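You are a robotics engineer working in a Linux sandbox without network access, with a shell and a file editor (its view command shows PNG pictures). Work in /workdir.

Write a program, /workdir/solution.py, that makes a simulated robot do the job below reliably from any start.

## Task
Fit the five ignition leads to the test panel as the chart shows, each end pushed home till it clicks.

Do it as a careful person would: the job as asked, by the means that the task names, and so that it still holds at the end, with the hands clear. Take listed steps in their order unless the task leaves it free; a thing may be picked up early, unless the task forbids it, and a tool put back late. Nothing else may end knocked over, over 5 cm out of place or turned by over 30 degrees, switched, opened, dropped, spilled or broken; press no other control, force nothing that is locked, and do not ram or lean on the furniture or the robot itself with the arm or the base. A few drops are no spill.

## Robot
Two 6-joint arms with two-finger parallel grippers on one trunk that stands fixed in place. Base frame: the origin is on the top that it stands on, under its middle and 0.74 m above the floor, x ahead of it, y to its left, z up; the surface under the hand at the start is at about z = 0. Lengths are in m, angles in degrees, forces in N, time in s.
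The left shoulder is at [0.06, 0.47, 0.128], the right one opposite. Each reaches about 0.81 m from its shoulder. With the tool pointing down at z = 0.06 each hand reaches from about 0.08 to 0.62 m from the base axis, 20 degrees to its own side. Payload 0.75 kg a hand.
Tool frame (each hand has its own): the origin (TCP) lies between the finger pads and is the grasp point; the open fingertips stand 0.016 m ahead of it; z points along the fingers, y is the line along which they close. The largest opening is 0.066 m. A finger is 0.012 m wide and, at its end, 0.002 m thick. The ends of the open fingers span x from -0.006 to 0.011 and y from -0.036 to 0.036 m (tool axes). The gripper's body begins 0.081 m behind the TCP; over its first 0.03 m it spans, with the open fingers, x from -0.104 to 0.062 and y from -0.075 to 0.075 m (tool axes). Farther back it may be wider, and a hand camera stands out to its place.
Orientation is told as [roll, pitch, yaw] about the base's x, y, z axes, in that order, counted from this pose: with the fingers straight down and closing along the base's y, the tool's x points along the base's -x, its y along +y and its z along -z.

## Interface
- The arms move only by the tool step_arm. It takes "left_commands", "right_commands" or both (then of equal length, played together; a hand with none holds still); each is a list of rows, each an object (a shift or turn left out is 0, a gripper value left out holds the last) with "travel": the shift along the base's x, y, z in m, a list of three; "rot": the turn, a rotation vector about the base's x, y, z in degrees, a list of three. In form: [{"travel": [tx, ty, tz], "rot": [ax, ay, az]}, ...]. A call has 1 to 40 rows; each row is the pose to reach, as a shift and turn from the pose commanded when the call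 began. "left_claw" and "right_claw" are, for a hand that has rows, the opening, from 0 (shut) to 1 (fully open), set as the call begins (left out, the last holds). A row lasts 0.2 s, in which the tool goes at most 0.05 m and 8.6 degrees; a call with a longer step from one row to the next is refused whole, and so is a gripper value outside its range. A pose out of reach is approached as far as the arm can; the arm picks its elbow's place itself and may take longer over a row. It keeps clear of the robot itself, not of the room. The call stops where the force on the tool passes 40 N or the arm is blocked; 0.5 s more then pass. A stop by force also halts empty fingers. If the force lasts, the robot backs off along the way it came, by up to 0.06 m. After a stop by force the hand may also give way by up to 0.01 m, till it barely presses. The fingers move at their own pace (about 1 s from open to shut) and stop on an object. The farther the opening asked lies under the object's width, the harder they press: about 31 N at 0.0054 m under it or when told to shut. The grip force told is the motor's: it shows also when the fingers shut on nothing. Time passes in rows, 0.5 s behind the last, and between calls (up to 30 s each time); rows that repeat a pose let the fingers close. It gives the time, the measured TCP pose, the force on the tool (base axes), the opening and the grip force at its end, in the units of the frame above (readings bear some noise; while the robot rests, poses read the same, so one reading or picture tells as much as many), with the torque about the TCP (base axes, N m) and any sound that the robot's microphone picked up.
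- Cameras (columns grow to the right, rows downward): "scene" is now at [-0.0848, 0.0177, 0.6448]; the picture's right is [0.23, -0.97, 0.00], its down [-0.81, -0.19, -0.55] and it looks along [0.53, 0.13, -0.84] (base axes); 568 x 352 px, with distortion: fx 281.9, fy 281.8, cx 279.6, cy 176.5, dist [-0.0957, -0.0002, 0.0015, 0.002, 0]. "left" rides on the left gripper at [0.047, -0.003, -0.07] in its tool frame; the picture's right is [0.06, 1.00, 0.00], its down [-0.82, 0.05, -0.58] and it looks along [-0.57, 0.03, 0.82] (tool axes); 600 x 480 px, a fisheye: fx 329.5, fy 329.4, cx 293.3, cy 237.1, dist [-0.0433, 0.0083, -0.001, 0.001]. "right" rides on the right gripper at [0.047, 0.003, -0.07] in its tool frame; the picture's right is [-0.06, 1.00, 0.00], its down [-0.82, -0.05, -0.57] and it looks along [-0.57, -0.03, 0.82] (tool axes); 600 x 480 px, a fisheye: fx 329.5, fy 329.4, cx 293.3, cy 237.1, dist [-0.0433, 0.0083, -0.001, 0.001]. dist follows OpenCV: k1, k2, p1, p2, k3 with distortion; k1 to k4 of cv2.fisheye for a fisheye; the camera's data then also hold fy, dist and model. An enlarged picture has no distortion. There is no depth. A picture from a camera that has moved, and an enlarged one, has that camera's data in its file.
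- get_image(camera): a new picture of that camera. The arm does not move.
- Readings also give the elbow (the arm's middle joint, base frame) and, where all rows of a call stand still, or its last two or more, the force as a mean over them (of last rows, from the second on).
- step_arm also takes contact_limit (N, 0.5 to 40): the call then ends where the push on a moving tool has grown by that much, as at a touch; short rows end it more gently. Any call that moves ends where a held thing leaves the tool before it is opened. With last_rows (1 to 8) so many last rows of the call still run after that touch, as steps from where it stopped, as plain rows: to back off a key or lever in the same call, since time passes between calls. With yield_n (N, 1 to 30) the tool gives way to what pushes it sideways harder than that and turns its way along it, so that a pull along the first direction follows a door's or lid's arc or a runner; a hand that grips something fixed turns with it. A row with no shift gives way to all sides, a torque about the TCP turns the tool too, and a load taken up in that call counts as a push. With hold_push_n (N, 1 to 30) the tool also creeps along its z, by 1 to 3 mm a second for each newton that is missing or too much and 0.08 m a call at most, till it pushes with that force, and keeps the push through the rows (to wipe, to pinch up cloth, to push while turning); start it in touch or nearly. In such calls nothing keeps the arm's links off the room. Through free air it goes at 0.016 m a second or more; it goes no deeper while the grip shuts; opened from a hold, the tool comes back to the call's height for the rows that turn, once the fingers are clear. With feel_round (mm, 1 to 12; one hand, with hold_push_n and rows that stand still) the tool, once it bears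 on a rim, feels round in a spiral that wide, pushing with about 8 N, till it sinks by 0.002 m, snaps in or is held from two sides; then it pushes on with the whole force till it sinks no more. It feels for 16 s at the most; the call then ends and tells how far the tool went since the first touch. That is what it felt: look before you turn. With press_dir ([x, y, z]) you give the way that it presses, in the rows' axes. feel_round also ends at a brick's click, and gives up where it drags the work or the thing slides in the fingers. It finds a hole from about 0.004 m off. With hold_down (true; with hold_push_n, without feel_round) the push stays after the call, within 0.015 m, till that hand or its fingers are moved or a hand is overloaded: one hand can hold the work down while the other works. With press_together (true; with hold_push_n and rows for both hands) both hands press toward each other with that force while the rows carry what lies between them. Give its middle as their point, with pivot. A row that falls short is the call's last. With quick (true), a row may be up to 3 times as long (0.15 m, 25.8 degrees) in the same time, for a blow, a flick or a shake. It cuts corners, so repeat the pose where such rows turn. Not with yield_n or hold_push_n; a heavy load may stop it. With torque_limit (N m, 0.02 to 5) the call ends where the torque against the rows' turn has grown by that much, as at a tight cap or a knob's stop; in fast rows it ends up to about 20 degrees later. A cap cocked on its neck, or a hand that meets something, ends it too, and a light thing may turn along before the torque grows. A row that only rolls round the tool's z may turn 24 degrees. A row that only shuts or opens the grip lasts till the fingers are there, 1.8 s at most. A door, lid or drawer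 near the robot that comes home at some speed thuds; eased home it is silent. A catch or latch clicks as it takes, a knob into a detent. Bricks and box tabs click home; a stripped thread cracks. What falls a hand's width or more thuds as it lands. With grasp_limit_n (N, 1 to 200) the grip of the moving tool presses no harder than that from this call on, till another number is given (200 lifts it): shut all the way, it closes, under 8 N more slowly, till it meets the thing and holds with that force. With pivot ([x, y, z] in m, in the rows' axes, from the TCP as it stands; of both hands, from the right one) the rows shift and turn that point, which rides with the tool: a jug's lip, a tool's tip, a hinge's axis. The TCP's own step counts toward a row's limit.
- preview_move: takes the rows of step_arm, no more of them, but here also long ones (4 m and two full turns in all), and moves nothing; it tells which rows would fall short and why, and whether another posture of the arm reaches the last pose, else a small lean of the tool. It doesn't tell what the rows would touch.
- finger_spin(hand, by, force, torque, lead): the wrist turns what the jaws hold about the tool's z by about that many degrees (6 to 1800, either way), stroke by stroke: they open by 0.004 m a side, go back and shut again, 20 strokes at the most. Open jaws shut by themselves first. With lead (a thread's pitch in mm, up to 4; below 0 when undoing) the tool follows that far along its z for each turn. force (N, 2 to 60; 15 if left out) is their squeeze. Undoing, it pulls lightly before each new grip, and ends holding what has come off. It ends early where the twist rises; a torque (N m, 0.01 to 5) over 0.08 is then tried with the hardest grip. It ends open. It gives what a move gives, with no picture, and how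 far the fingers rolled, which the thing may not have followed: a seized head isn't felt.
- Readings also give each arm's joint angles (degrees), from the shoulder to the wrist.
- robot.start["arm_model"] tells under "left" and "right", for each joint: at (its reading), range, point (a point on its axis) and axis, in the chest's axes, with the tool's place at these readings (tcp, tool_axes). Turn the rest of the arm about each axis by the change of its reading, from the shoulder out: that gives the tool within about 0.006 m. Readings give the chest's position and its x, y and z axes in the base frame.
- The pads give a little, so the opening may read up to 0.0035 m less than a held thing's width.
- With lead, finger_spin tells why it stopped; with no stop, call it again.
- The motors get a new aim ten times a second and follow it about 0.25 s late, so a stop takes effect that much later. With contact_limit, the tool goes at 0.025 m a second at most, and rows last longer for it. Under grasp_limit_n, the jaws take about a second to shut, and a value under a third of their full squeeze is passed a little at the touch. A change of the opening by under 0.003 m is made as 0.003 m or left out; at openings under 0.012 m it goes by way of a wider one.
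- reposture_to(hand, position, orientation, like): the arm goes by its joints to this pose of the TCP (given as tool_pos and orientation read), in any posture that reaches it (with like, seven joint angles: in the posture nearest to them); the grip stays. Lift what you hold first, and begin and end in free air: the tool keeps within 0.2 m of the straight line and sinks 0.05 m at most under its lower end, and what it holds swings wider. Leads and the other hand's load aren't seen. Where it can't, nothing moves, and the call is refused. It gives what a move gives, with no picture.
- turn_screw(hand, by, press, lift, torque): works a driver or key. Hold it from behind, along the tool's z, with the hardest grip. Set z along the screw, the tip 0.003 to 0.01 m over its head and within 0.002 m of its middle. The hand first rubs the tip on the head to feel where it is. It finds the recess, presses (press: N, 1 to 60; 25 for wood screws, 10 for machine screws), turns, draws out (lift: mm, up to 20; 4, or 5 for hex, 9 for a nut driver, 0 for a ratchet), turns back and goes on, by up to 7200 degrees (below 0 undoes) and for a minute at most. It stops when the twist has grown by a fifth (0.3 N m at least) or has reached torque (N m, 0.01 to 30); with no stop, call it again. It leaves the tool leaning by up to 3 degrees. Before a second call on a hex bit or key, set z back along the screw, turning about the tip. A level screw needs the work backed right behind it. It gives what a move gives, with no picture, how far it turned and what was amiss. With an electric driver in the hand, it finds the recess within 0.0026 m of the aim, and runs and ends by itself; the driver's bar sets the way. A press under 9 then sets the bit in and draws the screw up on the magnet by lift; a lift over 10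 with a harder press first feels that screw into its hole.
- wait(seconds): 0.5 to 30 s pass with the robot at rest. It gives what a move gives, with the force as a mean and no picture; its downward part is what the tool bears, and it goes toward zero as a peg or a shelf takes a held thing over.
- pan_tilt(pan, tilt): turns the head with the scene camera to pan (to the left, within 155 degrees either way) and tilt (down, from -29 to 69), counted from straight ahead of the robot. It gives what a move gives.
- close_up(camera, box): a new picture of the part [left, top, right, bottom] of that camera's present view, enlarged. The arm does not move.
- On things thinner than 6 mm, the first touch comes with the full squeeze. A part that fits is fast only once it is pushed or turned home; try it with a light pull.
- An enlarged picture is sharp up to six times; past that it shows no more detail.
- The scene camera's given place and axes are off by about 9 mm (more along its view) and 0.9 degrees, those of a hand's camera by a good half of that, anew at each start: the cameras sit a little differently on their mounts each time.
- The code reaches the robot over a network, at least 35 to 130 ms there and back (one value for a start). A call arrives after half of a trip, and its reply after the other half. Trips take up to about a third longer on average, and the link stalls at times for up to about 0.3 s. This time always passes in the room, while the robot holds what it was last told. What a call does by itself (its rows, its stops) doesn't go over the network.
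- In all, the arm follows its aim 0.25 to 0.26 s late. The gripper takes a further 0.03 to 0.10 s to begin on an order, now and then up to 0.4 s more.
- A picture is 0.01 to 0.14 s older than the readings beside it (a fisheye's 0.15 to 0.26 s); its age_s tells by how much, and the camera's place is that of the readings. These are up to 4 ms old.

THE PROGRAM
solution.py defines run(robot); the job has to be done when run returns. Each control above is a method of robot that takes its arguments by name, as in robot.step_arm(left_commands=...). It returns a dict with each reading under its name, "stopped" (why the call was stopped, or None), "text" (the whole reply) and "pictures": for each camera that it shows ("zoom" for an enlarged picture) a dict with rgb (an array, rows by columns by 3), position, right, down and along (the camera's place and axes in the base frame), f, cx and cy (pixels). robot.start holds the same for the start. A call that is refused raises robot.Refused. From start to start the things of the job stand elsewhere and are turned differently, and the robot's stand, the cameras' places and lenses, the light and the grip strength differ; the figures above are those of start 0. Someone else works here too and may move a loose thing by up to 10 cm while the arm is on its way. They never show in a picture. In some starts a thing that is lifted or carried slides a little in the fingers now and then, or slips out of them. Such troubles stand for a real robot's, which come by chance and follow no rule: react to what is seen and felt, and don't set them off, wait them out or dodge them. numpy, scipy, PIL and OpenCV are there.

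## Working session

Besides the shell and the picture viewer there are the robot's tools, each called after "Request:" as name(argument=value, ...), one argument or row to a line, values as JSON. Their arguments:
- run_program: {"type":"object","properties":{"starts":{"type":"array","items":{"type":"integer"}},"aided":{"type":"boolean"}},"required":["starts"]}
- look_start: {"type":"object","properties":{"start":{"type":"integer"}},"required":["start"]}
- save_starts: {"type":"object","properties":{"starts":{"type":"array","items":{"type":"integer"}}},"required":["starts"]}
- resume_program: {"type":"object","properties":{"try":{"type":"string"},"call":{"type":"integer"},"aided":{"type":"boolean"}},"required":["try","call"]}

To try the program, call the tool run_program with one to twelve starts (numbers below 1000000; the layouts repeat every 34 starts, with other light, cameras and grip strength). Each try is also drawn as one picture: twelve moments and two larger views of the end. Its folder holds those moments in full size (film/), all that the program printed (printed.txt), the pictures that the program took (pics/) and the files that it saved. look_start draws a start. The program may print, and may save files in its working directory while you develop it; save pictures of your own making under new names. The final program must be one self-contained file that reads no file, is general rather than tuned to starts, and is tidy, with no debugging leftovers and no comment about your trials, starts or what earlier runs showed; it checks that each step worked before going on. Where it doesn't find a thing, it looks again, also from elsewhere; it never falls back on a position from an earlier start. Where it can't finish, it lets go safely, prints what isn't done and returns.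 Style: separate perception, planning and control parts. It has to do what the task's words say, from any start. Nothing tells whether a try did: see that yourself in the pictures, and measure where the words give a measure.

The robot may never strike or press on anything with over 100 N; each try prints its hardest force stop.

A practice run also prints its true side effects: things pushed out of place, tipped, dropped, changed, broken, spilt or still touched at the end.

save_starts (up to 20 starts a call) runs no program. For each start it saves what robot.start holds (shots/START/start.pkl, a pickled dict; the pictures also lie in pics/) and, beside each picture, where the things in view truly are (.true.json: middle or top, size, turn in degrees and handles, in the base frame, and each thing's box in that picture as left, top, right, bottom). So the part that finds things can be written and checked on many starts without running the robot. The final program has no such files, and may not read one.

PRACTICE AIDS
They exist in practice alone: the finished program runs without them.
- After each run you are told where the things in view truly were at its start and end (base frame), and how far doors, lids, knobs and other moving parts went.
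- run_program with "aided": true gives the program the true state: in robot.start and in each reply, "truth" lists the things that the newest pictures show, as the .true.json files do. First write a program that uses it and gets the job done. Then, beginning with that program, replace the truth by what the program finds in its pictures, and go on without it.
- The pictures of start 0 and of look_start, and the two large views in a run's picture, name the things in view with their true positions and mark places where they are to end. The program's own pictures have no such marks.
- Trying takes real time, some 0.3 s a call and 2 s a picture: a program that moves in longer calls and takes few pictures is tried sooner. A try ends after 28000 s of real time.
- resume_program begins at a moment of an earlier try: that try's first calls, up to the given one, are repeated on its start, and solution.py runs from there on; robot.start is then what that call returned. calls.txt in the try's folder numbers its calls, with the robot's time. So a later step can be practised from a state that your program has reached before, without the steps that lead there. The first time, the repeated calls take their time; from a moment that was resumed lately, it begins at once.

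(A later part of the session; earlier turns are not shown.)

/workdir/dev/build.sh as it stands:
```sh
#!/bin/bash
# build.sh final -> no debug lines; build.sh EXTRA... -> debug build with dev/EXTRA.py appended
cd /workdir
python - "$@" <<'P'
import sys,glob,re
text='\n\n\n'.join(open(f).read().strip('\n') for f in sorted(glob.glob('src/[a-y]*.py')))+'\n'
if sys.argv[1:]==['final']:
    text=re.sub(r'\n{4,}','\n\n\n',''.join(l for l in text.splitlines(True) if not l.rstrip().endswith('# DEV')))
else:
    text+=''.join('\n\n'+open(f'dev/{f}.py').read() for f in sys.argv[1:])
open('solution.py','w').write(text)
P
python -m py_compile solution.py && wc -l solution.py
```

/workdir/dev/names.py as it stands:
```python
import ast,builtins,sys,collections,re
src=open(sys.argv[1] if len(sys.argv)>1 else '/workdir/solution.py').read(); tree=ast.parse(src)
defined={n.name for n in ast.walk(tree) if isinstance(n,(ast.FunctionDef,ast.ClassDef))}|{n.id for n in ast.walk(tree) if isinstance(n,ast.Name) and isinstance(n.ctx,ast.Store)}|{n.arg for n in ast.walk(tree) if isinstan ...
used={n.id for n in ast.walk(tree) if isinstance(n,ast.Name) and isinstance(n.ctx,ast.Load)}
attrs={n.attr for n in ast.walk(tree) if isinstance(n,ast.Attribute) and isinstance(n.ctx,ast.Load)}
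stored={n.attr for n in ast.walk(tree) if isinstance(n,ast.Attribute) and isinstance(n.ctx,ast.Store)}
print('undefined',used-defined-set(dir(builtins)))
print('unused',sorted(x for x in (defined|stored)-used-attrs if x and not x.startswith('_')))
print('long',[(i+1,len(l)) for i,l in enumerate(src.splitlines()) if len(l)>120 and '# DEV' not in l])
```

Request:
run_program(
  starts=[568,602,636,444,454,457,460,462,469,470,473,447],
)

```text
start 568: the program ran to its end; ended at 632 s after 359 calls; force stops 0; side effects: none; picture: runs/046_start568/film.png
truly, at the start (base frame, m): orange plug lead middle [0.105, 0.22, 0.003]; orange tower plug middle [0.216, 0.169, 0.008], turned -124.0 degrees; spark plug boot middle [0.193, 0.134, 0.009], turned -124.0 degrees; orange plug lead middle [0.242, 0.213, 0.007]; orange tower plug middle [0.339, 0.271, 0.008], turned -53.0 degrees; spark plug boot middle [0.364, 0.237, 0.009], turned -53.0 degrees; orange plug lead middle [0.344, 0.201, 0.008]; orange tower plug middle [0.435, 0.274, 0.008], turned -57.0 degrees; spark plug boot middle [0.458, 0.238, 0.009], turned -58.0 degrees; orange plug lead middle [0.309, -0.363, 0.003]; orange tower plug middle [0.417, -0.422, 0.008], turned -128.0 degrees; spark plug boot middle [0.391, -0.455, 0.009], turned -128.0 degrees; grey coil lead middle [0.106, -0.249, 0.003]; grey tower plug middle [0.224, -0.275, 0.008], turned -112.0 degrees; grey tower plug middle [0.208, -0.314, 0.008], turned -112.0 degrees
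truly, at the end (base frame, m): orange plug lead middle [0.22, -0.068, 0.078]; orange tower plug middle [0.324, -0.135, 0.107], turned -92.0 degrees; spark plug boot middle [0.327, 0.001, 0.062], turned -89.0 degrees; orange plug lead middle [0.224, -0.038, 0.043]; orange tower plug middle [0.324, -0.114, 0.049], turned -91.0 degrees; spark plug boot middle [0.328, 0.043, 0.062], turned -89.0 degrees; orange plug lead middle [0.226, -0.007, 0.064]; orange tower plug middle [0.324, -0.095, 0.088], turned -92.0 degrees; spark plug boot middle [0.328, 0.085, 0.062], turned -89.0 degrees; orange plug lead middle [0.217, -0.094, 0.046]; orange tower plug middle [0.324, -0.154, 0.067], turned -91.0 degrees; spark plug boot middle [0.328, -0.041, 0.062], turned -90.0 degrees; grey coil lead middle [0.213, -0.165, 0.055]; grey tower plug middle [0.324, -0.213, 0.07], turned -91.0 degrees; grey tower plug middle [0.324, -0.125, 0.078], turned -89.0 degrees; short shaft middle [0.27, -0.767, 0.046], turned -90.0 degrees
All five leads are fitted.
real 886 s, in calls 827 s, cpu 50 s

start 602: the program ran to its end; ended at 613 s after 338 calls; force stops 0; side effects: none; picture: runs/046_start602/film.png
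truly, at the start (base frame, m): orange plug lead middle [0.105, 0.22, 0.003]; orange tower plug middle [0.217, 0.169, 0.008], turned -124.0 degrees; spark plug boot middle [0.193, 0.134, 0.009], turned -124.0 degrees; orange plug lead middle [0.242, 0.212, 0.007]; orange tower plug middle [0.339, 0.271, 0.008], turned -53.0 degrees; spark plug boot middle [0.364, 0.237, 0.009], turned -53.0 degrees; orange plug lead middle [0.344, 0.201, 0.008]; orange tower plug middle [0.435, 0.274, 0.008], turned -57.0 degrees; spark plug boot middle [0.458, 0.238, 0.009], turned -58.0 degrees; orange plug lead middle [0.309, -0.364, 0.003]; orange tower plug middle [0.417, -0.422, 0.008], turned -128.0 degrees; spark plug boot middle [0.391, -0.455, 0.009], turned -128.0 degrees; grey coil lead middle [0.106, -0.25, 0.003]; grey tower plug middle [0.224, -0.275, 0.008], turned -112.0 degrees; grey tower plug middle [0.208, -0.314, 0.008], turned -112.0 degrees
truly, at the end (base frame, m): orange plug lead middle [0.22, -0.068, 0.078]; orange tower plug middle [0.324, -0.136, 0.107], turned -91.0 degrees; spark plug boot middle [0.328, 0.001, 0.062], turned -90.0 degrees; orange plug lead middle [0.224, -0.038, 0.044]; orange tower plug middle [0.324, -0.114, 0.049], turned -91.0 degrees; spark plug boot middle [0.328, 0.043, 0.062], turned -89.0 degrees; orange plug lead middle [0.225, -0.007, 0.064]; orange tower plug middle [0.324, -0.096, 0.088], turned -92.0 degrees; spark plug boot middle [0.328, 0.085, 0.062], turned -89.0 degrees; orange plug lead middle [0.217, -0.095, 0.045]; orange tower plug middle [0.324, -0.154, 0.067], turned -91.0 degrees; spark plug boot middle [0.328, -0.041, 0.062], turned -90.0 degrees; grey coil lead middle [0.214, -0.165, 0.055]; grey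 tower plug middle [0.324, -0.213, 0.07], turned -90.0 degrees; grey tower plug middle [0.324, -0.125, 0.078], turned -89.0 degrees; short shaft middle [0.27, -0.767, 0.046], turned -90.0 degrees
Setback at socket white: the plug is no longer where it was seen
All five leads are fitted.
real 892 s, in calls 826 s, cpu 55 s

start 636: the program ran to its end; ended at 642 s after 350 calls; force stops 0; side effects: none; picture: runs/046_start636/film.png
truly, at the start (base frame, m): orange plug lead middle [0.105, 0.22, 0.003]; orange tower plug middle [0.216, 0.169, 0.008], turned -124.0 degrees; spark plug boot middle [0.193, 0.134, 0.009], turned -124.0 degrees; orange plug lead middle [0.242, 0.213, 0.007]; orange tower plug middle [0.339, 0.271, 0.008], turned -53.0 degrees; spark plug boot middle [0.364, 0.237, 0.009], turned -53.0 degrees; orange plug lead middle [0.344, 0.201, 0.008]; orange tower plug middle [0.435, 0.274, 0.008], turned -57.0 degrees; spark plug boot middle [0.458, 0.238, 0.009], turned -58.0 degrees; orange plug lead middle [0.309, -0.363, 0.003]; orange tower plug middle [0.417, -0.422, 0.008], turned -128.0 degrees; spark plug boot middle [0.391, -0.455, 0.009], turned -128.0 degrees; grey coil lead middle [0.106, -0.249, 0.003]; grey tower plug middle [0.224, -0.275, 0.008], turned -112.0 degrees; grey tower plug middle [0.208, -0.314, 0.008], turned -112.0 degrees
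truly, at the end (base frame, m): orange plug lead middle [0.22, -0.068, 0.078]; orange tower plug middle [0.324, -0.135, 0.107], turned -91.0 degrees; spark plug boot middle [0.328, 0.001, 0.062], turned -90.0 degrees; orange plug lead middle [0.224, -0.038, 0.042]; orange tower plug middle [0.324, -0.114, 0.049], turned -91.0 degrees; spark plug boot middle [0.328, 0.043, 0.062], turned -89.0 degrees; orange plug lead middle [0.225, -0.007, 0.064]; orange tower plug middle [0.323, -0.095, 0.088], turned -92.0 degrees; spark plug boot middle [0.327, 0.085, 0.062], turned -89.0 degrees; orange plug lead middle [0.216, -0.095, 0.046]; orange tower plug middle [0.324, -0.154, 0.067], turned -90.0 degrees; spark plug boot middle [0.327, -0.041, 0.062], turned -89.0 degrees; grey coil lead middle [0.213, -0.165, 0.055]; grey tower plug middle [0.324, -0.213, 0.07], turned -91.0 degrees; grey tower plug middle [0.324, -0.125, 0.078], turned -89.0 degrees; short shaft middle [0.27, -0.767, 0.046], turned -90.0 degrees
All five leads are fitted.
real 892 s, in calls 830 s, cpu 52 s

start 444: the program ran to its end; ended at 841 s after 455 calls; force stops 0; side effects: none; picture: runs/046_start444/film.png
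truly, at the start (base frame, m): orange plug lead middle [0.225, 0.312, 0.005]; orange tower plug middle [0.349, 0.297, 0.008], turned -108.0 degrees; spark plug boot middle [0.321, 0.23, 0.014], turned -120.0 degrees; orange plug lead middle [0.347, 0.253, 0.003]; orange tower plug middle [0.464, 0.28, 0.008], turned -90.0 degrees; spark plug boot middle [0.47, 0.244, 0.009], turned -84.0 degrees; orange plug lead middle [0.341, 0.338, 0.006]; orange tower plug middle [0.452, 0.386, 0.008], turned -72.0 degrees; spark plug boot middle [0.465, 0.347, 0.009], turned -72.0 degrees; orange plug lead middle [0.398, -0.182, 0.014]; orange tower plug middle [0.514, -0.214, 0.008], turned -114.0 degrees; spark plug boot middle [0.497, -0.252, 0.009], turned -113.0 degrees; grey coil lead middle [0.263, -0.267, 0.003]; grey tower plug middle [0.367, -0.205, 0.008], turned -69.0 degrees; grey tower plug middle [0.382, -0.244, 0.008], turned -69.0 degrees; short shaft middle [0.32, -0.667, 0.046], turned -90.0 degrees
truly, at the end (base frame, m): orange plug lead middle [0.279, 0.092, 0.055]; orange tower plug middle [0.374, 0.005, 0.088], turned -92.0 degrees; spark plug boot middle [0.377, 0.185, 0.062], turned -89.0 degrees; orange plug lead middle [0.27, 0.033, 0.076]; orange tower plug middle [0.374, -0.035, 0.107], turned -91.0 degrees; spark plug boot middle [0.378, 0.101, 0.062], turned -89.0 degrees; orange plug lead middle [0.273, 0.063, 0.039]; orange tower plug middle [0.374, -0.014, 0.049], turned -90.0 degrees; spark plug boot middle [0.378, 0.143, 0.062], turned -89.0 degrees; orange plug lead middle [0.27, 0.004, 0.055]; orange tower plug middle [0.374, -0.054, 0.067], turned -91.0 degrees; spark plug boot middle [0.377, 0.059, 0.062], turned -89.0 degrees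; grey coil lead middle [0.264, -0.064, 0.055]; grey tower plug middle [0.374, -0.113, 0.07], turned -91.0 degrees; grey tower plug middle [0.374, -0.025, 0.078], turned -91.0 degrees; short shaft middle [0.32, -0.667, 0.046], turned -90.0 degrees
All five leads are fitted.
real 1095 s, in calls 1015 s, cpu 71 s

start 454: the program ran to its end; ended at 839 s after 462 calls; force stops 0; side effects: none; picture: runs/046_start454/film.png
truly, at the start (base frame, m): orange plug lead middle [0.344, 0.196, 0.003]; orange tower plug middle [0.466, 0.223, 0.008], turned -96.0 degrees; spark plug boot middle [0.462, 0.181, 0.009], turned -96.0 degrees; orange plug lead middle [0.136, 0.277, 0.005]; orange tower plug middle [0.26, 0.287, 0.008], turned -95.0 degrees; spark plug boot middle [0.252, 0.232, 0.009], turned -101.0 degrees; orange plug lead middle [0.235, 0.229, 0.003]; orange tower plug middle [0.35, 0.271, 0.008], turned -81.0 degrees; spark plug boot middle [0.358, 0.23, 0.009], turned -80.0 degrees; orange plug lead middle [0.282, -0.4, 0.009]; orange tower plug middle [0.38, -0.474, 0.008], turned 61.0 degrees; spark plug boot middle [0.392, -0.447, 0.008], turned 56.0 degrees; grey coil lead middle [0.294, -0.338, 0.003]; grey tower plug middle [0.407, -0.299, 0.008], turned -80.0 degrees; grey tower plug middle [0.412, -0.32, 0.008], turned -73.0 degrees
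truly, at the end (base frame, m): orange plug lead middle [0.229, -0.007, 0.056]; orange tower plug middle [0.324, -0.095, 0.088], turned -92.0 degrees; spark plug boot middle [0.328, 0.085, 0.062], turned -89.0 degrees; orange plug lead middle [0.222, -0.034, 0.042]; orange tower plug middle [0.323, -0.114, 0.049], turned -92.0 degrees; spark plug boot middle [0.328, 0.043, 0.062], turned -89.0 degrees; orange plug lead middle [0.22, -0.067, 0.077]; orange tower plug middle [0.324, -0.135, 0.107], turned -91.0 degrees; spark plug boot middle [0.328, 0.001, 0.062], turned -90.0 degrees; orange plug lead middle [0.217, -0.094, 0.047]; orange tower plug middle [0.324, -0.154, 0.067], turned -90.0 degrees; spark plug boot middle [0.328, -0.041, 0.062], turned -90.0 degrees; grey coil lead middle [0.213, -0.166, 0.056]; grey tower plug middle [0.324, -0.213, 0.07], turned -90.0 degrees; grey tower plug middle [0.324, -0.125, 0.078], turned -89.0 degrees; short shaft middle [0.27, -0.767, 0.046], turned -90.0 degrees
Setback at socket green: the plug is no longer where it was seen
Setback at socket green: the plug is no longer where it was seen
All five leads are fitted.
real 1170 s, in calls 1063 s, cpu 97 s

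start 457: the program ran to its end; ended at 698 s after 369 calls; force stops 0; side effects: none; picture: runs/046_start457/film.png
truly, at the start (base frame, m): orange plug lead middle [0.24, 0.258, 0.003]; orange tower plug middle [0.362, 0.245, 0.008], turned -106.0 degrees; spark plug boot middle [0.35, 0.204, 0.009], turned -106.0 degrees; orange plug lead middle [0.348, 0.378, 0.006]; orange tower plug middle [0.44, 0.305, 0.008], turned -135.0 degrees; spark plug boot middle [0.456, 0.324, 0.009], turned -110.0 degrees; orange plug lead middle [0.454, 0.423, 0.003]; orange tower plug middle [0.572, 0.457, 0.008], turned -83.0 degrees; spark plug boot middle [0.578, 0.415, 0.009], turned -85.0 degrees; orange plug lead middle [0.41, -0.219, 0.003]; orange tower plug middle [0.532, -0.231, 0.008], turned -105.0 degrees; spark plug boot middle [0.521, -0.271, 0.009], turned -105.0 degrees; grey coil lead middle [0.297, -0.048, 0.003]; grey tower plug middle [0.41, -0.089, 0.008], turned -120.0 degrees; grey tower plug middle [0.389, -0.125, 0.008], turned -120.0 degrees
truly, at the end (base frame, m): orange plug lead middle [0.323, 0.066, 0.04]; orange tower plug middle [0.424, -0.014, 0.049], turned -91.0 degrees; spark plug boot middle [0.428, 0.143, 0.062], turned -89.0 degrees; orange plug lead middle [0.328, 0.092, 0.056]; orange tower plug middle [0.423, 0.005, 0.088], turned -92.0 degrees; spark plug boot middle [0.428, 0.185, 0.062], turned -89.0 degrees; orange plug lead middle [0.32, 0.033, 0.077]; orange tower plug middle [0.424, -0.036, 0.107], turned -90.0 degrees; spark plug boot middle [0.428, 0.101, 0.062], turned -89.0 degrees; orange plug lead middle [0.316, 0.005, 0.051]; orange tower plug middle [0.424, -0.054, 0.067], turned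 -91.0 degrees; spark plug boot middle [0.428, 0.059, 0.062], turned -90.0 degrees; grey coil lead middle [0.313, -0.064, 0.057]; grey tower plug middle [0.424, -0.113, 0.07], turned -90.0 degrees; grey tower plug middle [0.424, -0.025, 0.078], turned -91.0 degrees; short shaft middle [0.37, -0.667, 0.046], turned -90.0 degrees
All five leads are fitted.
real 967 s, in calls 906 s, cpu 54 s

start 460: the program ran to its end; ended at 858 s after 467 calls; force stops 0; side effects: none; picture: runs/046_start460/film.png
truly, at the start (base frame, m): orange plug lead middle [0.219, 0.092, 0.003]; orange tower plug middle [0.324, 0.155, 0.008], turned -69.0 degrees; spark plug boot middle [0.34, 0.116, 0.009], turned -69.0 degrees; orange plug lead middle [0.392, 0.326, 0.005]; orange tower plug middle [0.494, 0.398, 0.008], turned -66.0 degrees; spark plug boot middle [0.517, 0.334, 0.009], turned -75.0 degrees; orange plug lead middle [0.392, 0.278, 0.005]; orange tower plug middle [0.512, 0.276, 0.008], turned -104.0 degrees; spark plug boot middle [0.509, 0.239, 0.009], turned -97.0 degrees; orange plug lead middle [0.214, -0.316, 0.003]; orange tower plug middle [0.336, -0.329, 0.008], turned -106.0 degrees; spark plug boot middle [0.325, -0.369, 0.009], turned -106.0 degrees; grey coil lead middle [0.338, -0.255, 0.003]; grey tower plug middle [0.454, -0.221, 0.008], turned -84.0 degrees; grey tower plug middle [0.459, -0.263, 0.008], turned -84.0 degrees
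truly, at the end (base frame, m): orange plug lead middle [0.276, 0.016, 0.03]; orange tower plug middle [0.374, -0.064, 0.049], turned -91.0 degrees; spark plug boot middle [0.377, 0.093, 0.062], turned -89.0 degrees; orange plug lead middle [0.281, 0.032, 0.057]; orange tower plug middle [0.374, -0.046, 0.089], turned -90.0 degrees; spark plug boot middle [0.378, 0.135, 0.062], turned -89.0 degrees; orange plug lead middle [0.285, 0.004, 0.073]; orange tower plug middle [0.374, -0.085, 0.107], turned 89.0 degrees; spark plug boot middle [0.378, 0.051, 0.062], turned 89.0 degrees; orange plug lead middle [0.267, -0.044, 0.047]; orange tower plug middle [0.374, -0.104, 0.067], turned -91.0 degrees; spark plug boot middle [0.378, 0.009, 0.062], turned -89.0 degrees; grey coil lead middle [0.263, -0.113, 0.054]; grey tower plug middle [0.373, -0.163, 0.07], turned -91.0 degrees; grey tower plug middle [0.374, -0.075, 0.078], turned -89.0 degrees; short shaft middle [0.32, -0.717, 0.046], turned -90.0 degrees
All five leads are fitted.
real 1234 s, in calls 1151 s, cpu 75 s

start 462: the program ran to its end; ended at 648 s after 356 calls; force stops 0; side effects: none; picture: runs/046_start462/film.png
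truly, at the start (base frame, m): orange plug lead middle [0.273, 0.276, 0.003]; orange tower plug middle [0.394, 0.299, 0.008], turned -89.0 degrees; spark plug boot middle [0.395, 0.257, 0.009], turned -89.0 degrees; orange plug lead middle [0.447, 0.472, 0.007]; orange tower plug middle [0.546, 0.41, 0.008], turned -127.0 degrees; spark plug boot middle [0.522, 0.376, 0.009], turned -126.0 degrees; orange plug lead middle [0.351, 0.41, 0.003]; orange tower plug middle [0.44, 0.495, 0.008], turned -56.0 degrees; spark plug boot middle [0.463, 0.46, 0.009], turned -56.0 degrees; orange plug lead middle [0.325, -0.257, 0.003]; orange tower plug middle [0.445, -0.231, 0.008], turned -87.0 degrees; spark plug boot middle [0.447, -0.273, 0.009], turned -87.0 degrees; grey coil lead middle [0.34, -0.104, 0.003]; grey tower plug middle [0.456, -0.136, 0.008], turned -115.0 degrees; grey tower plug middle [0.438, -0.174, 0.008], turned -115.0 degrees; short shaft middle [0.37, -0.617, 0.046], turned -90.0 degrees
truly, at the end (base frame, m): orange plug lead middle [0.325, 0.117, 0.036]; orange tower plug middle [0.424, 0.036, 0.049], turned -92.0 degrees; spark plug boot middle [0.428, 0.193, 0.062], turned -89.0 degrees; orange plug lead middle [0.334, 0.143, 0.06]; orange tower plug middle [0.424, 0.054, 0.088], turned -91.0 degrees; spark plug boot middle [0.428, 0.235, 0.062], turned -89.0 degrees; orange plug lead middle [0.336, 0.114, 0.087]; orange tower plug middle [0.424, 0.015, 0.107], turned 90.0 degrees; spark plug boot middle [0.428, 0.151, 0.062], turned -89.0 degrees; orange plug lead middle [0.316, 0.057, 0.05]; orange tower plug middle [0.424, -0.004, 0.067], turned -91.0 degrees; spark plug boot middle [0.427, 0.109, 0.062], turned -91.0 degrees; grey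 coil lead middle [0.313, -0.017, 0.058]; grey tower plug middle [0.424, -0.063, 0.07], turned -90.0 degrees; grey tower plug middle [0.424, 0.025, 0.078], turned -90.0 degrees; short shaft middle [0.37, -0.617, 0.046], turned -90.0 degrees
All five leads are fitted.
real 953 s, in calls 897 s, cpu 50 s

start 469: the program ran to its end; ended at 628 s after 349 calls; force stops 0; side effects: none; picture: runs/046_start469/film.png
truly, at the start (base frame, m): orange plug lead middle [0.332, 0.318, 0.006]; orange tower plug middle [0.453, 0.289, 0.007], turned -113.0 degrees; spark plug boot middle [0.427, 0.239, 0.011], turned -120.0 degrees; orange plug lead middle [0.333, 0.305, 0.01]; orange tower plug middle [0.394, 0.407, 0.014], turned 154.0 degrees; spark plug boot middle [0.442, 0.35, 0.009], turned 108.0 degrees; orange plug lead middle [0.393, 0.429, 0.003]; orange tower plug middle [0.495, 0.497, 0.008], turned -66.0 degrees; spark plug boot middle [0.512, 0.459, 0.009], turned -66.0 degrees; orange plug lead middle [0.18, -0.245, 0.003]; orange tower plug middle [0.294, -0.291, 0.008], turned -122.0 degrees; spark plug boot middle [0.271, -0.327, 0.009], turned -122.0 degrees; grey coil lead middle [0.389, -0.253, 0.003]; grey tower plug middle [0.496, -0.197, 0.008], turned -73.0 degrees; grey tower plug middle [0.509, -0.237, 0.008], turned -73.0 degrees; short shaft middle [0.32, -0.667, 0.046], turned -90.0 degrees
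truly, at the end (base frame, m): orange plug lead middle [0.28, 0.092, 0.053]; orange tower plug middle [0.374, 0.004, 0.088], turned -91.0 degrees; spark plug boot middle [0.378, 0.185, 0.062], turned -89.0 degrees; orange plug lead middle [0.263, 0.071, 0.041]; orange tower plug middle [0.374, -0.014, 0.049], turned 88.0 degrees; spark plug boot middle [0.378, 0.143, 0.062], turned 90.0 degrees; orange plug lead middle [0.27, 0.032, 0.075]; orange tower plug middle [0.374, -0.035, 0.107], turned -91.0 degrees; spark plug boot middle [0.378, 0.101, 0.062], turned -90.0 degrees; orange plug lead middle [0.267, 0.006, 0.048]; orange tower plug middle [0.374, -0.054, 0.067], turned -90.0 degrees; spark plug boot middle [0.378, 0.059, 0.062], turned -90.0 degrees; grey coil lead middle [0.263, -0.066, 0.056]; grey tower plug middle [0.374, -0.113, 0.07], turned -90.0 degrees; grey tower plug middle [0.374, -0.025, 0.078], turned -90.0 degrees; short shaft middle [0.32, -0.667, 0.046], turned -90.0 degrees
All five leads are fitted.
real 929 s, in calls 872 s, cpu 52 s

start 470: the program ran to its end; ended at 621 s after 344 calls; force stops 0; side effects: none; picture: runs/046_start470/film.png
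truly, at the start (base frame, m): orange plug lead middle [0.256, 0.241, 0.003]; orange tower plug middle [0.367, 0.196, 0.008], turned -124.0 degrees; spark plug boot middle [0.35, 0.158, 0.009], turned -122.0 degrees; orange plug lead middle [0.335, 0.232, 0.013]; orange tower plug middle [0.434, 0.298, 0.008], turned -63.0 degrees; spark plug boot middle [0.453, 0.261, 0.009], turned -61.0 degrees; orange plug lead middle [0.201, 0.349, 0.003]; orange tower plug middle [0.3, 0.419, 0.008], turned -64.0 degrees; spark plug boot middle [0.32, 0.384, 0.009], turned -66.0 degrees; orange plug lead middle [0.233, -0.312, 0.006]; orange tower plug middle [0.343, -0.362, 0.01], turned -125.0 degrees; spark plug boot middle [0.322, -0.401, 0.008], turned -127.0 degrees; grey coil lead middle [0.326, -0.319, 0.003]; grey tower plug middle [0.446, -0.302, 0.008], turned -94.0 degrees; grey tower plug middle [0.443, -0.355, 0.008], turned -94.0 degrees
truly, at the end (base frame, m): orange plug lead middle [0.229, -0.006, 0.057]; orange tower plug middle [0.324, -0.095, 0.088], turned -92.0 degrees; spark plug boot middle [0.328, 0.085, 0.062], turned -89.0 degrees; orange plug lead middle [0.227, -0.037, 0.048]; orange tower plug middle [0.324, -0.114, 0.049], turned -91.0 degrees; spark plug boot middle [0.328, 0.043, 0.062], turned -89.0 degrees; orange plug lead middle [0.22, -0.068, 0.077]; orange tower plug middle [0.324, -0.136, 0.107], turned -91.0 degrees; spark plug boot middle [0.328, 0.001, 0.062], turned -90.0 degrees; orange plug lead middle [0.217, -0.094, 0.047]; orange tower plug middle [0.324, -0.154, 0.067], turned -91.0 degrees; spark plug boot middle [0.328, -0.041, 0.062], turned -90.0 degrees; grey coil lead middle [0.213, -0.167, 0.057]; grey tower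 plug middle [0.324, -0.213, 0.07], turned -92.0 degrees; grey tower plug middle [0.324, -0.125, 0.078], turned -90.0 degrees; short shaft middle [0.27, -0.767, 0.046], turned -90.0 degrees
All five leads are fitted.
real 889 s, in calls 823 s, cpu 53 s

start 473: the program ran to its end; ended at 602 s after 336 calls; force stops 0; side effects: none; picture: runs/046_start473/film.png
truly, at the start (base frame, m): orange plug lead middle [0.444, 0.334, 0.01]; orange tower plug middle [0.567, 0.35, 0.008], turned -113.0 degrees; spark plug boot middle [0.55, 0.311, 0.009], turned -114.0 degrees; orange plug lead middle [0.361, 0.315, 0.003]; orange tower plug middle [0.449, 0.401, 0.008], turned -55.0 degrees; spark plug boot middle [0.473, 0.366, 0.009], turned -55.0 degrees; orange plug lead middle [0.387, 0.589, 0.003]; orange tower plug middle [0.509, 0.576, 0.008], turned -106.0 degrees; spark plug boot middle [0.498, 0.536, 0.009], turned -106.0 degrees; orange plug lead middle [0.436, -0.218, 0.003]; orange tower plug middle [0.54, -0.152, 0.008], turned -67.0 degrees; spark plug boot middle [0.556, -0.191, 0.009], turned -67.0 degrees; grey coil lead middle [0.278, -0.103, 0.003]; grey tower plug middle [0.395, -0.137, 0.008], turned -116.0 degrees; grey tower plug middle [0.376, -0.175, 0.008], turned -116.0 degrees; short shaft middle [0.37, -0.617, 0.046], turned -90.0 degrees
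truly, at the end (base frame, m): orange plug lead middle [0.326, 0.113, 0.034]; orange tower plug middle [0.424, 0.036, 0.049], turned -91.0 degrees; spark plug boot middle [0.428, 0.193, 0.062], turned -90.0 degrees; orange plug lead middle [0.329, 0.142, 0.056]; orange tower plug middle [0.424, 0.054, 0.088], turned -91.0 degrees; spark plug boot middle [0.428, 0.235, 0.062], turned -89.0 degrees; orange plug lead middle [0.319, 0.083, 0.075]; orange tower plug middle [0.423, 0.015, 0.107], turned -92.0 degrees; spark plug boot middle [0.428, 0.151, 0.062], turned -90.0 degrees; orange plug lead middle [0.316, 0.056, 0.049]; orange tower plug middle [0.424, -0.004, 0.067], turned -92.0 degrees; spark plug boot middle [0.428, 0.109, 0.062], turned -89.0 degrees; grey coil lead middle [0.313, -0.015, 0.055]; grey tower plug middle [0.424, -0.063, 0.07], turned -91.0 degrees; grey tower plug middle [0.424, 0.025, 0.078], turned -89.0 degrees; short shaft middle [0.37, -0.617, 0.046], turned -90.0 degrees
All five leads are fitted.
real 889 s, in calls 829 s, cpu 48 s

start 447: the program ran to its end; ended at 692 s after 377 calls; force stops 0; side effects: none; picture: runs/046_start447/film.png
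truly, at the start (base frame, m): orange plug lead middle [0.215, 0.117, 0.003]; orange tower plug middle [0.337, 0.129, 0.008], turned -94.0 degrees; spark plug boot middle [0.335, 0.087, 0.009], turned -94.0 degrees; orange plug lead middle [0.438, 0.369, 0.007]; orange tower plug middle [0.541, 0.314, 0.008], turned -123.0 degrees; spark plug boot middle [0.519, 0.28, 0.009], turned -123.0 degrees; orange plug lead middle [0.339, 0.329, 0.003]; orange tower plug middle [0.449, 0.384, 0.008], turned -73.0 degrees; spark plug boot middle [0.461, 0.344, 0.009], turned -73.0 degrees; orange plug lead middle [0.281, -0.415, 0.003]; orange tower plug middle [0.403, -0.407, 0.008], turned -96.0 degrees; spark plug boot middle [0.399, -0.449, 0.009], turned -96.0 degrees; grey coil lead middle [0.266, -0.159, 0.003]; grey tower plug middle [0.375, -0.212, 0.008], turned -126.0 degrees; grey tower plug middle [0.35, -0.246, 0.008], turned -126.0 degrees
truly, at the end (base frame, m): orange plug lead middle [0.323, -0.035, 0.043]; orange tower plug middle [0.424, -0.114, 0.049], turned -91.0 degrees; spark plug boot middle [0.428, 0.043, 0.062], turned -89.0 degrees; orange plug lead middle [0.335, -0.009, 0.059]; orange tower plug middle [0.423, -0.095, 0.089], turned -92.0 degrees; spark plug boot middle [0.428, 0.085, 0.062], turned -89.0 degrees; orange plug lead middle [0.319, -0.066, 0.079]; orange tower plug middle [0.424, -0.135, 0.107], turned -95.0 degrees; spark plug boot middle [0.428, 0.001, 0.062], turned -90.0 degrees; orange plug lead middle [0.317, -0.095, 0.047]; orange tower plug middle [0.424, -0.154, 0.067], turned -91.0 degrees; spark plug boot middle [0.428, -0.041, 0.062], turned -90.0 degrees; grey coil lead middle [0.313, -0.166, 0.054]; grey tower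 plug middle [0.424, -0.213, 0.07], turned -90.0 degrees; grey tower plug middle [0.424, -0.125, 0.078], turned -88.0 degrees; ball bearing middle [0.245, -0.735, 0.007], turned -90.0 degrees
All five leads are fitted.
real 961 s, in calls 904 s, cpu 51 s
```

```bash
cd /workdir && diff -rq src dev/src046; dev/build.sh final && python dev/names.py; grep -n -i -E "DEV|note\(|open\(|pickle|truth|trial|start [0-9]|imwrite|TODO" solution.py; python - <<'E'
import re
t=open('/workdir/solution.py').read()
print('double blanks inside blocks:',len(re.findall(r'\n\n\n +\S',t)),'trailing spaces:',len(re.findall(r' +\n',t)))
E
sed -n 1,32p solution.py; diff dev/final040.py solution.py | grep '^>' | cut -c1-124
```

```text
2383 solution.py
undefined set()
unused ['run']
long []
double blanks inside blocks: 0 trailing spaces: 0
"""Fit the five ignition leads to the test panel."""

import itertools
from dataclasses import dataclass, replace

import cv2
import numpy as np
from scipy import ndimage
from scipy.optimize import least_squares
from scipy.spatial.distance import cdist
from scipy.spatial.transform import Rotation

# ======================================================================================
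# Geometry
# ======================================================================================

MM = 1e-3
X_AXIS, Y_AXIS, Z_AXIS = np.eye(3)
TOOL_DOWN = np.diag([-1.0, 1.0, -1.0])


def unit(v):
    return v / np.linalg.norm(v, axis=-1, keepdims=True)


def norm(v):
    return float(np.linalg.norm(v))


def ramp(x, low, high):
    return np.clip((x - low) / (high - low), 0, 1)

>     BLUR, END_ON = 1.5 * MM, np.sin(np.radians(45))
>     def __init__(self, view, hidden, enough=60):
>         """A fit is to rest on enough points of the outline, and on half as many at the least."""
>         self.view, self.hidden, self.enough = view, hidden, enough
>     def refine(self, plug, doubts, shaded=False):
>         """The share of the outline that fits the edges, and the fitted plug; doubts(plug) adds what else is known.
> 
>         If it is shaded, its shadow may have been taken for part of it, so the edges are sought farther off.
>         """
>         for reach in (3, 2) * shaded + (1.2, 0.8, 0.5, 0.3):
>             if len(outline.points) < self.enough / 2:
>             share = np.sum((np.abs(misses(x)) < 0.8) & (strength > 5)) / max(len(edges), self.enough)
>     def best(self, plugs, doubts, unlikely=lambda plug: 0.0, shaded=False):
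>         for share, plug in (self.refine(plug, doubts, shaded) for plug in plugs):
>         for starts, shaded in ((likely, False), (tilted, False), (tilted, True), (turned, False)):
>             slope = 0.3 if starts is tilted else 0.08
>             plug = self.best([start(*values) for values in starts], lambda plug: [plug.axis[2] / slope], shaded=shaded)
>                 sunk = max(plug.shape.radius - plug.middle[2], 0)     # it is no farther off than the bench
>                 return plug.moved(sunk / sight[2] * sight, np.zeros(3))
>         """The plug between the fingers, or None; the view and the plugs are in the tool frame.
> 
>         It is not sought end-on to the camera, because its round front would pass for that at any slant.
>         """
>         spins = [spin for spin in grid((Y_AXIS, 0.42, 0.07)) if (turn(spin) @ guess.axis)[2] < self.END_ON]
>         found = self.search(guess, shifts, spins, bias=4)
> 
>         def doubts(plug):
>             return [plug.middle[1] / (0.3 * MM), plug.axis[1] / 0.01, (plug.axis[2] - guess.axis[2]) / 0.1]
> 
>         return self.best([guess] + [plug for _, plug in found[:3]], doubts,
>         self.force = np.array(reply[f"{self.hand}_wrist_force"])
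>     hanging: dict       # each half-fitted lead, with its free end first, by the socket that holds it
>         placed = {end for lead in [*hanging.values(), *self.traced] for end in lead.ends}
>         return Survey(hanging, self.traced, [plug for plug in plugs if plug not in placed],
>     def has_moved(self, plug):
>         return not any(same_place(plug, other) for other in self.untouched)
> 
>         return replace(lead, cost=lead.cost + (-5 if self.has_moved(lead.ends[0]) else 20))
>                     evidence += ramp(sine, 0.15, 0.7) * np.clip(np.log(ratio), -2, 2)
>     def riders(self, hanging, leads):
>         """Those of the leads that have been dragged along on top of a half-fitted one."""
>         moved = [lead for lead in leads if any(map(self.has_moved, lead.ends))]
>         return [lead for lead in moved if hanging in self.undermost([hanging, lead])]
> 
>             held = PlugFinder(view, hidden, enough=32).held(arm.held)
>             return self.second_end(first, survey) if first.partner in survey.hanging else []
>             return Candidate(end, plug, cost + np.array([14, 4 if outward[0] < 0.44 else 10]), Rest(reach))
>         """The free end of a half-fitted lead. That would loop round a lead that rides on it, so such is lifted off."""
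>         lead, side = survey.hanging[end.partner], SIDES[end.hand]
>         covered = self.room.under_leads(lead.ends[0].middle, 10 * MM, but=end.partner)
>         found = [Candidate(end, lead.ends[0], cost + np.array([0, 5]), self.tethered(end))]
>         for rider in [] if cost else self.lookout.riders(lead, survey.leads):
>             inner = min(rider.ends, key=lambda plug: self.room.outward(plug.middle, side))
>             rest = Rest(self.room.outward(lead.ends[0].middle, side) + 0.12)
>             found.append(Candidate(end, inner, np.array([np.inf, -3]), rest))
>         return found
>             if handicap >= min((choice.cost for choice in choices), default=np.inf):
>         if grip.roll and arm.force[2] > 15:     # one fingertip bearing on the bench would drag the hand aside
>             arm.go(arm.pose.moved(2 * MM * Z_AXIS))
```

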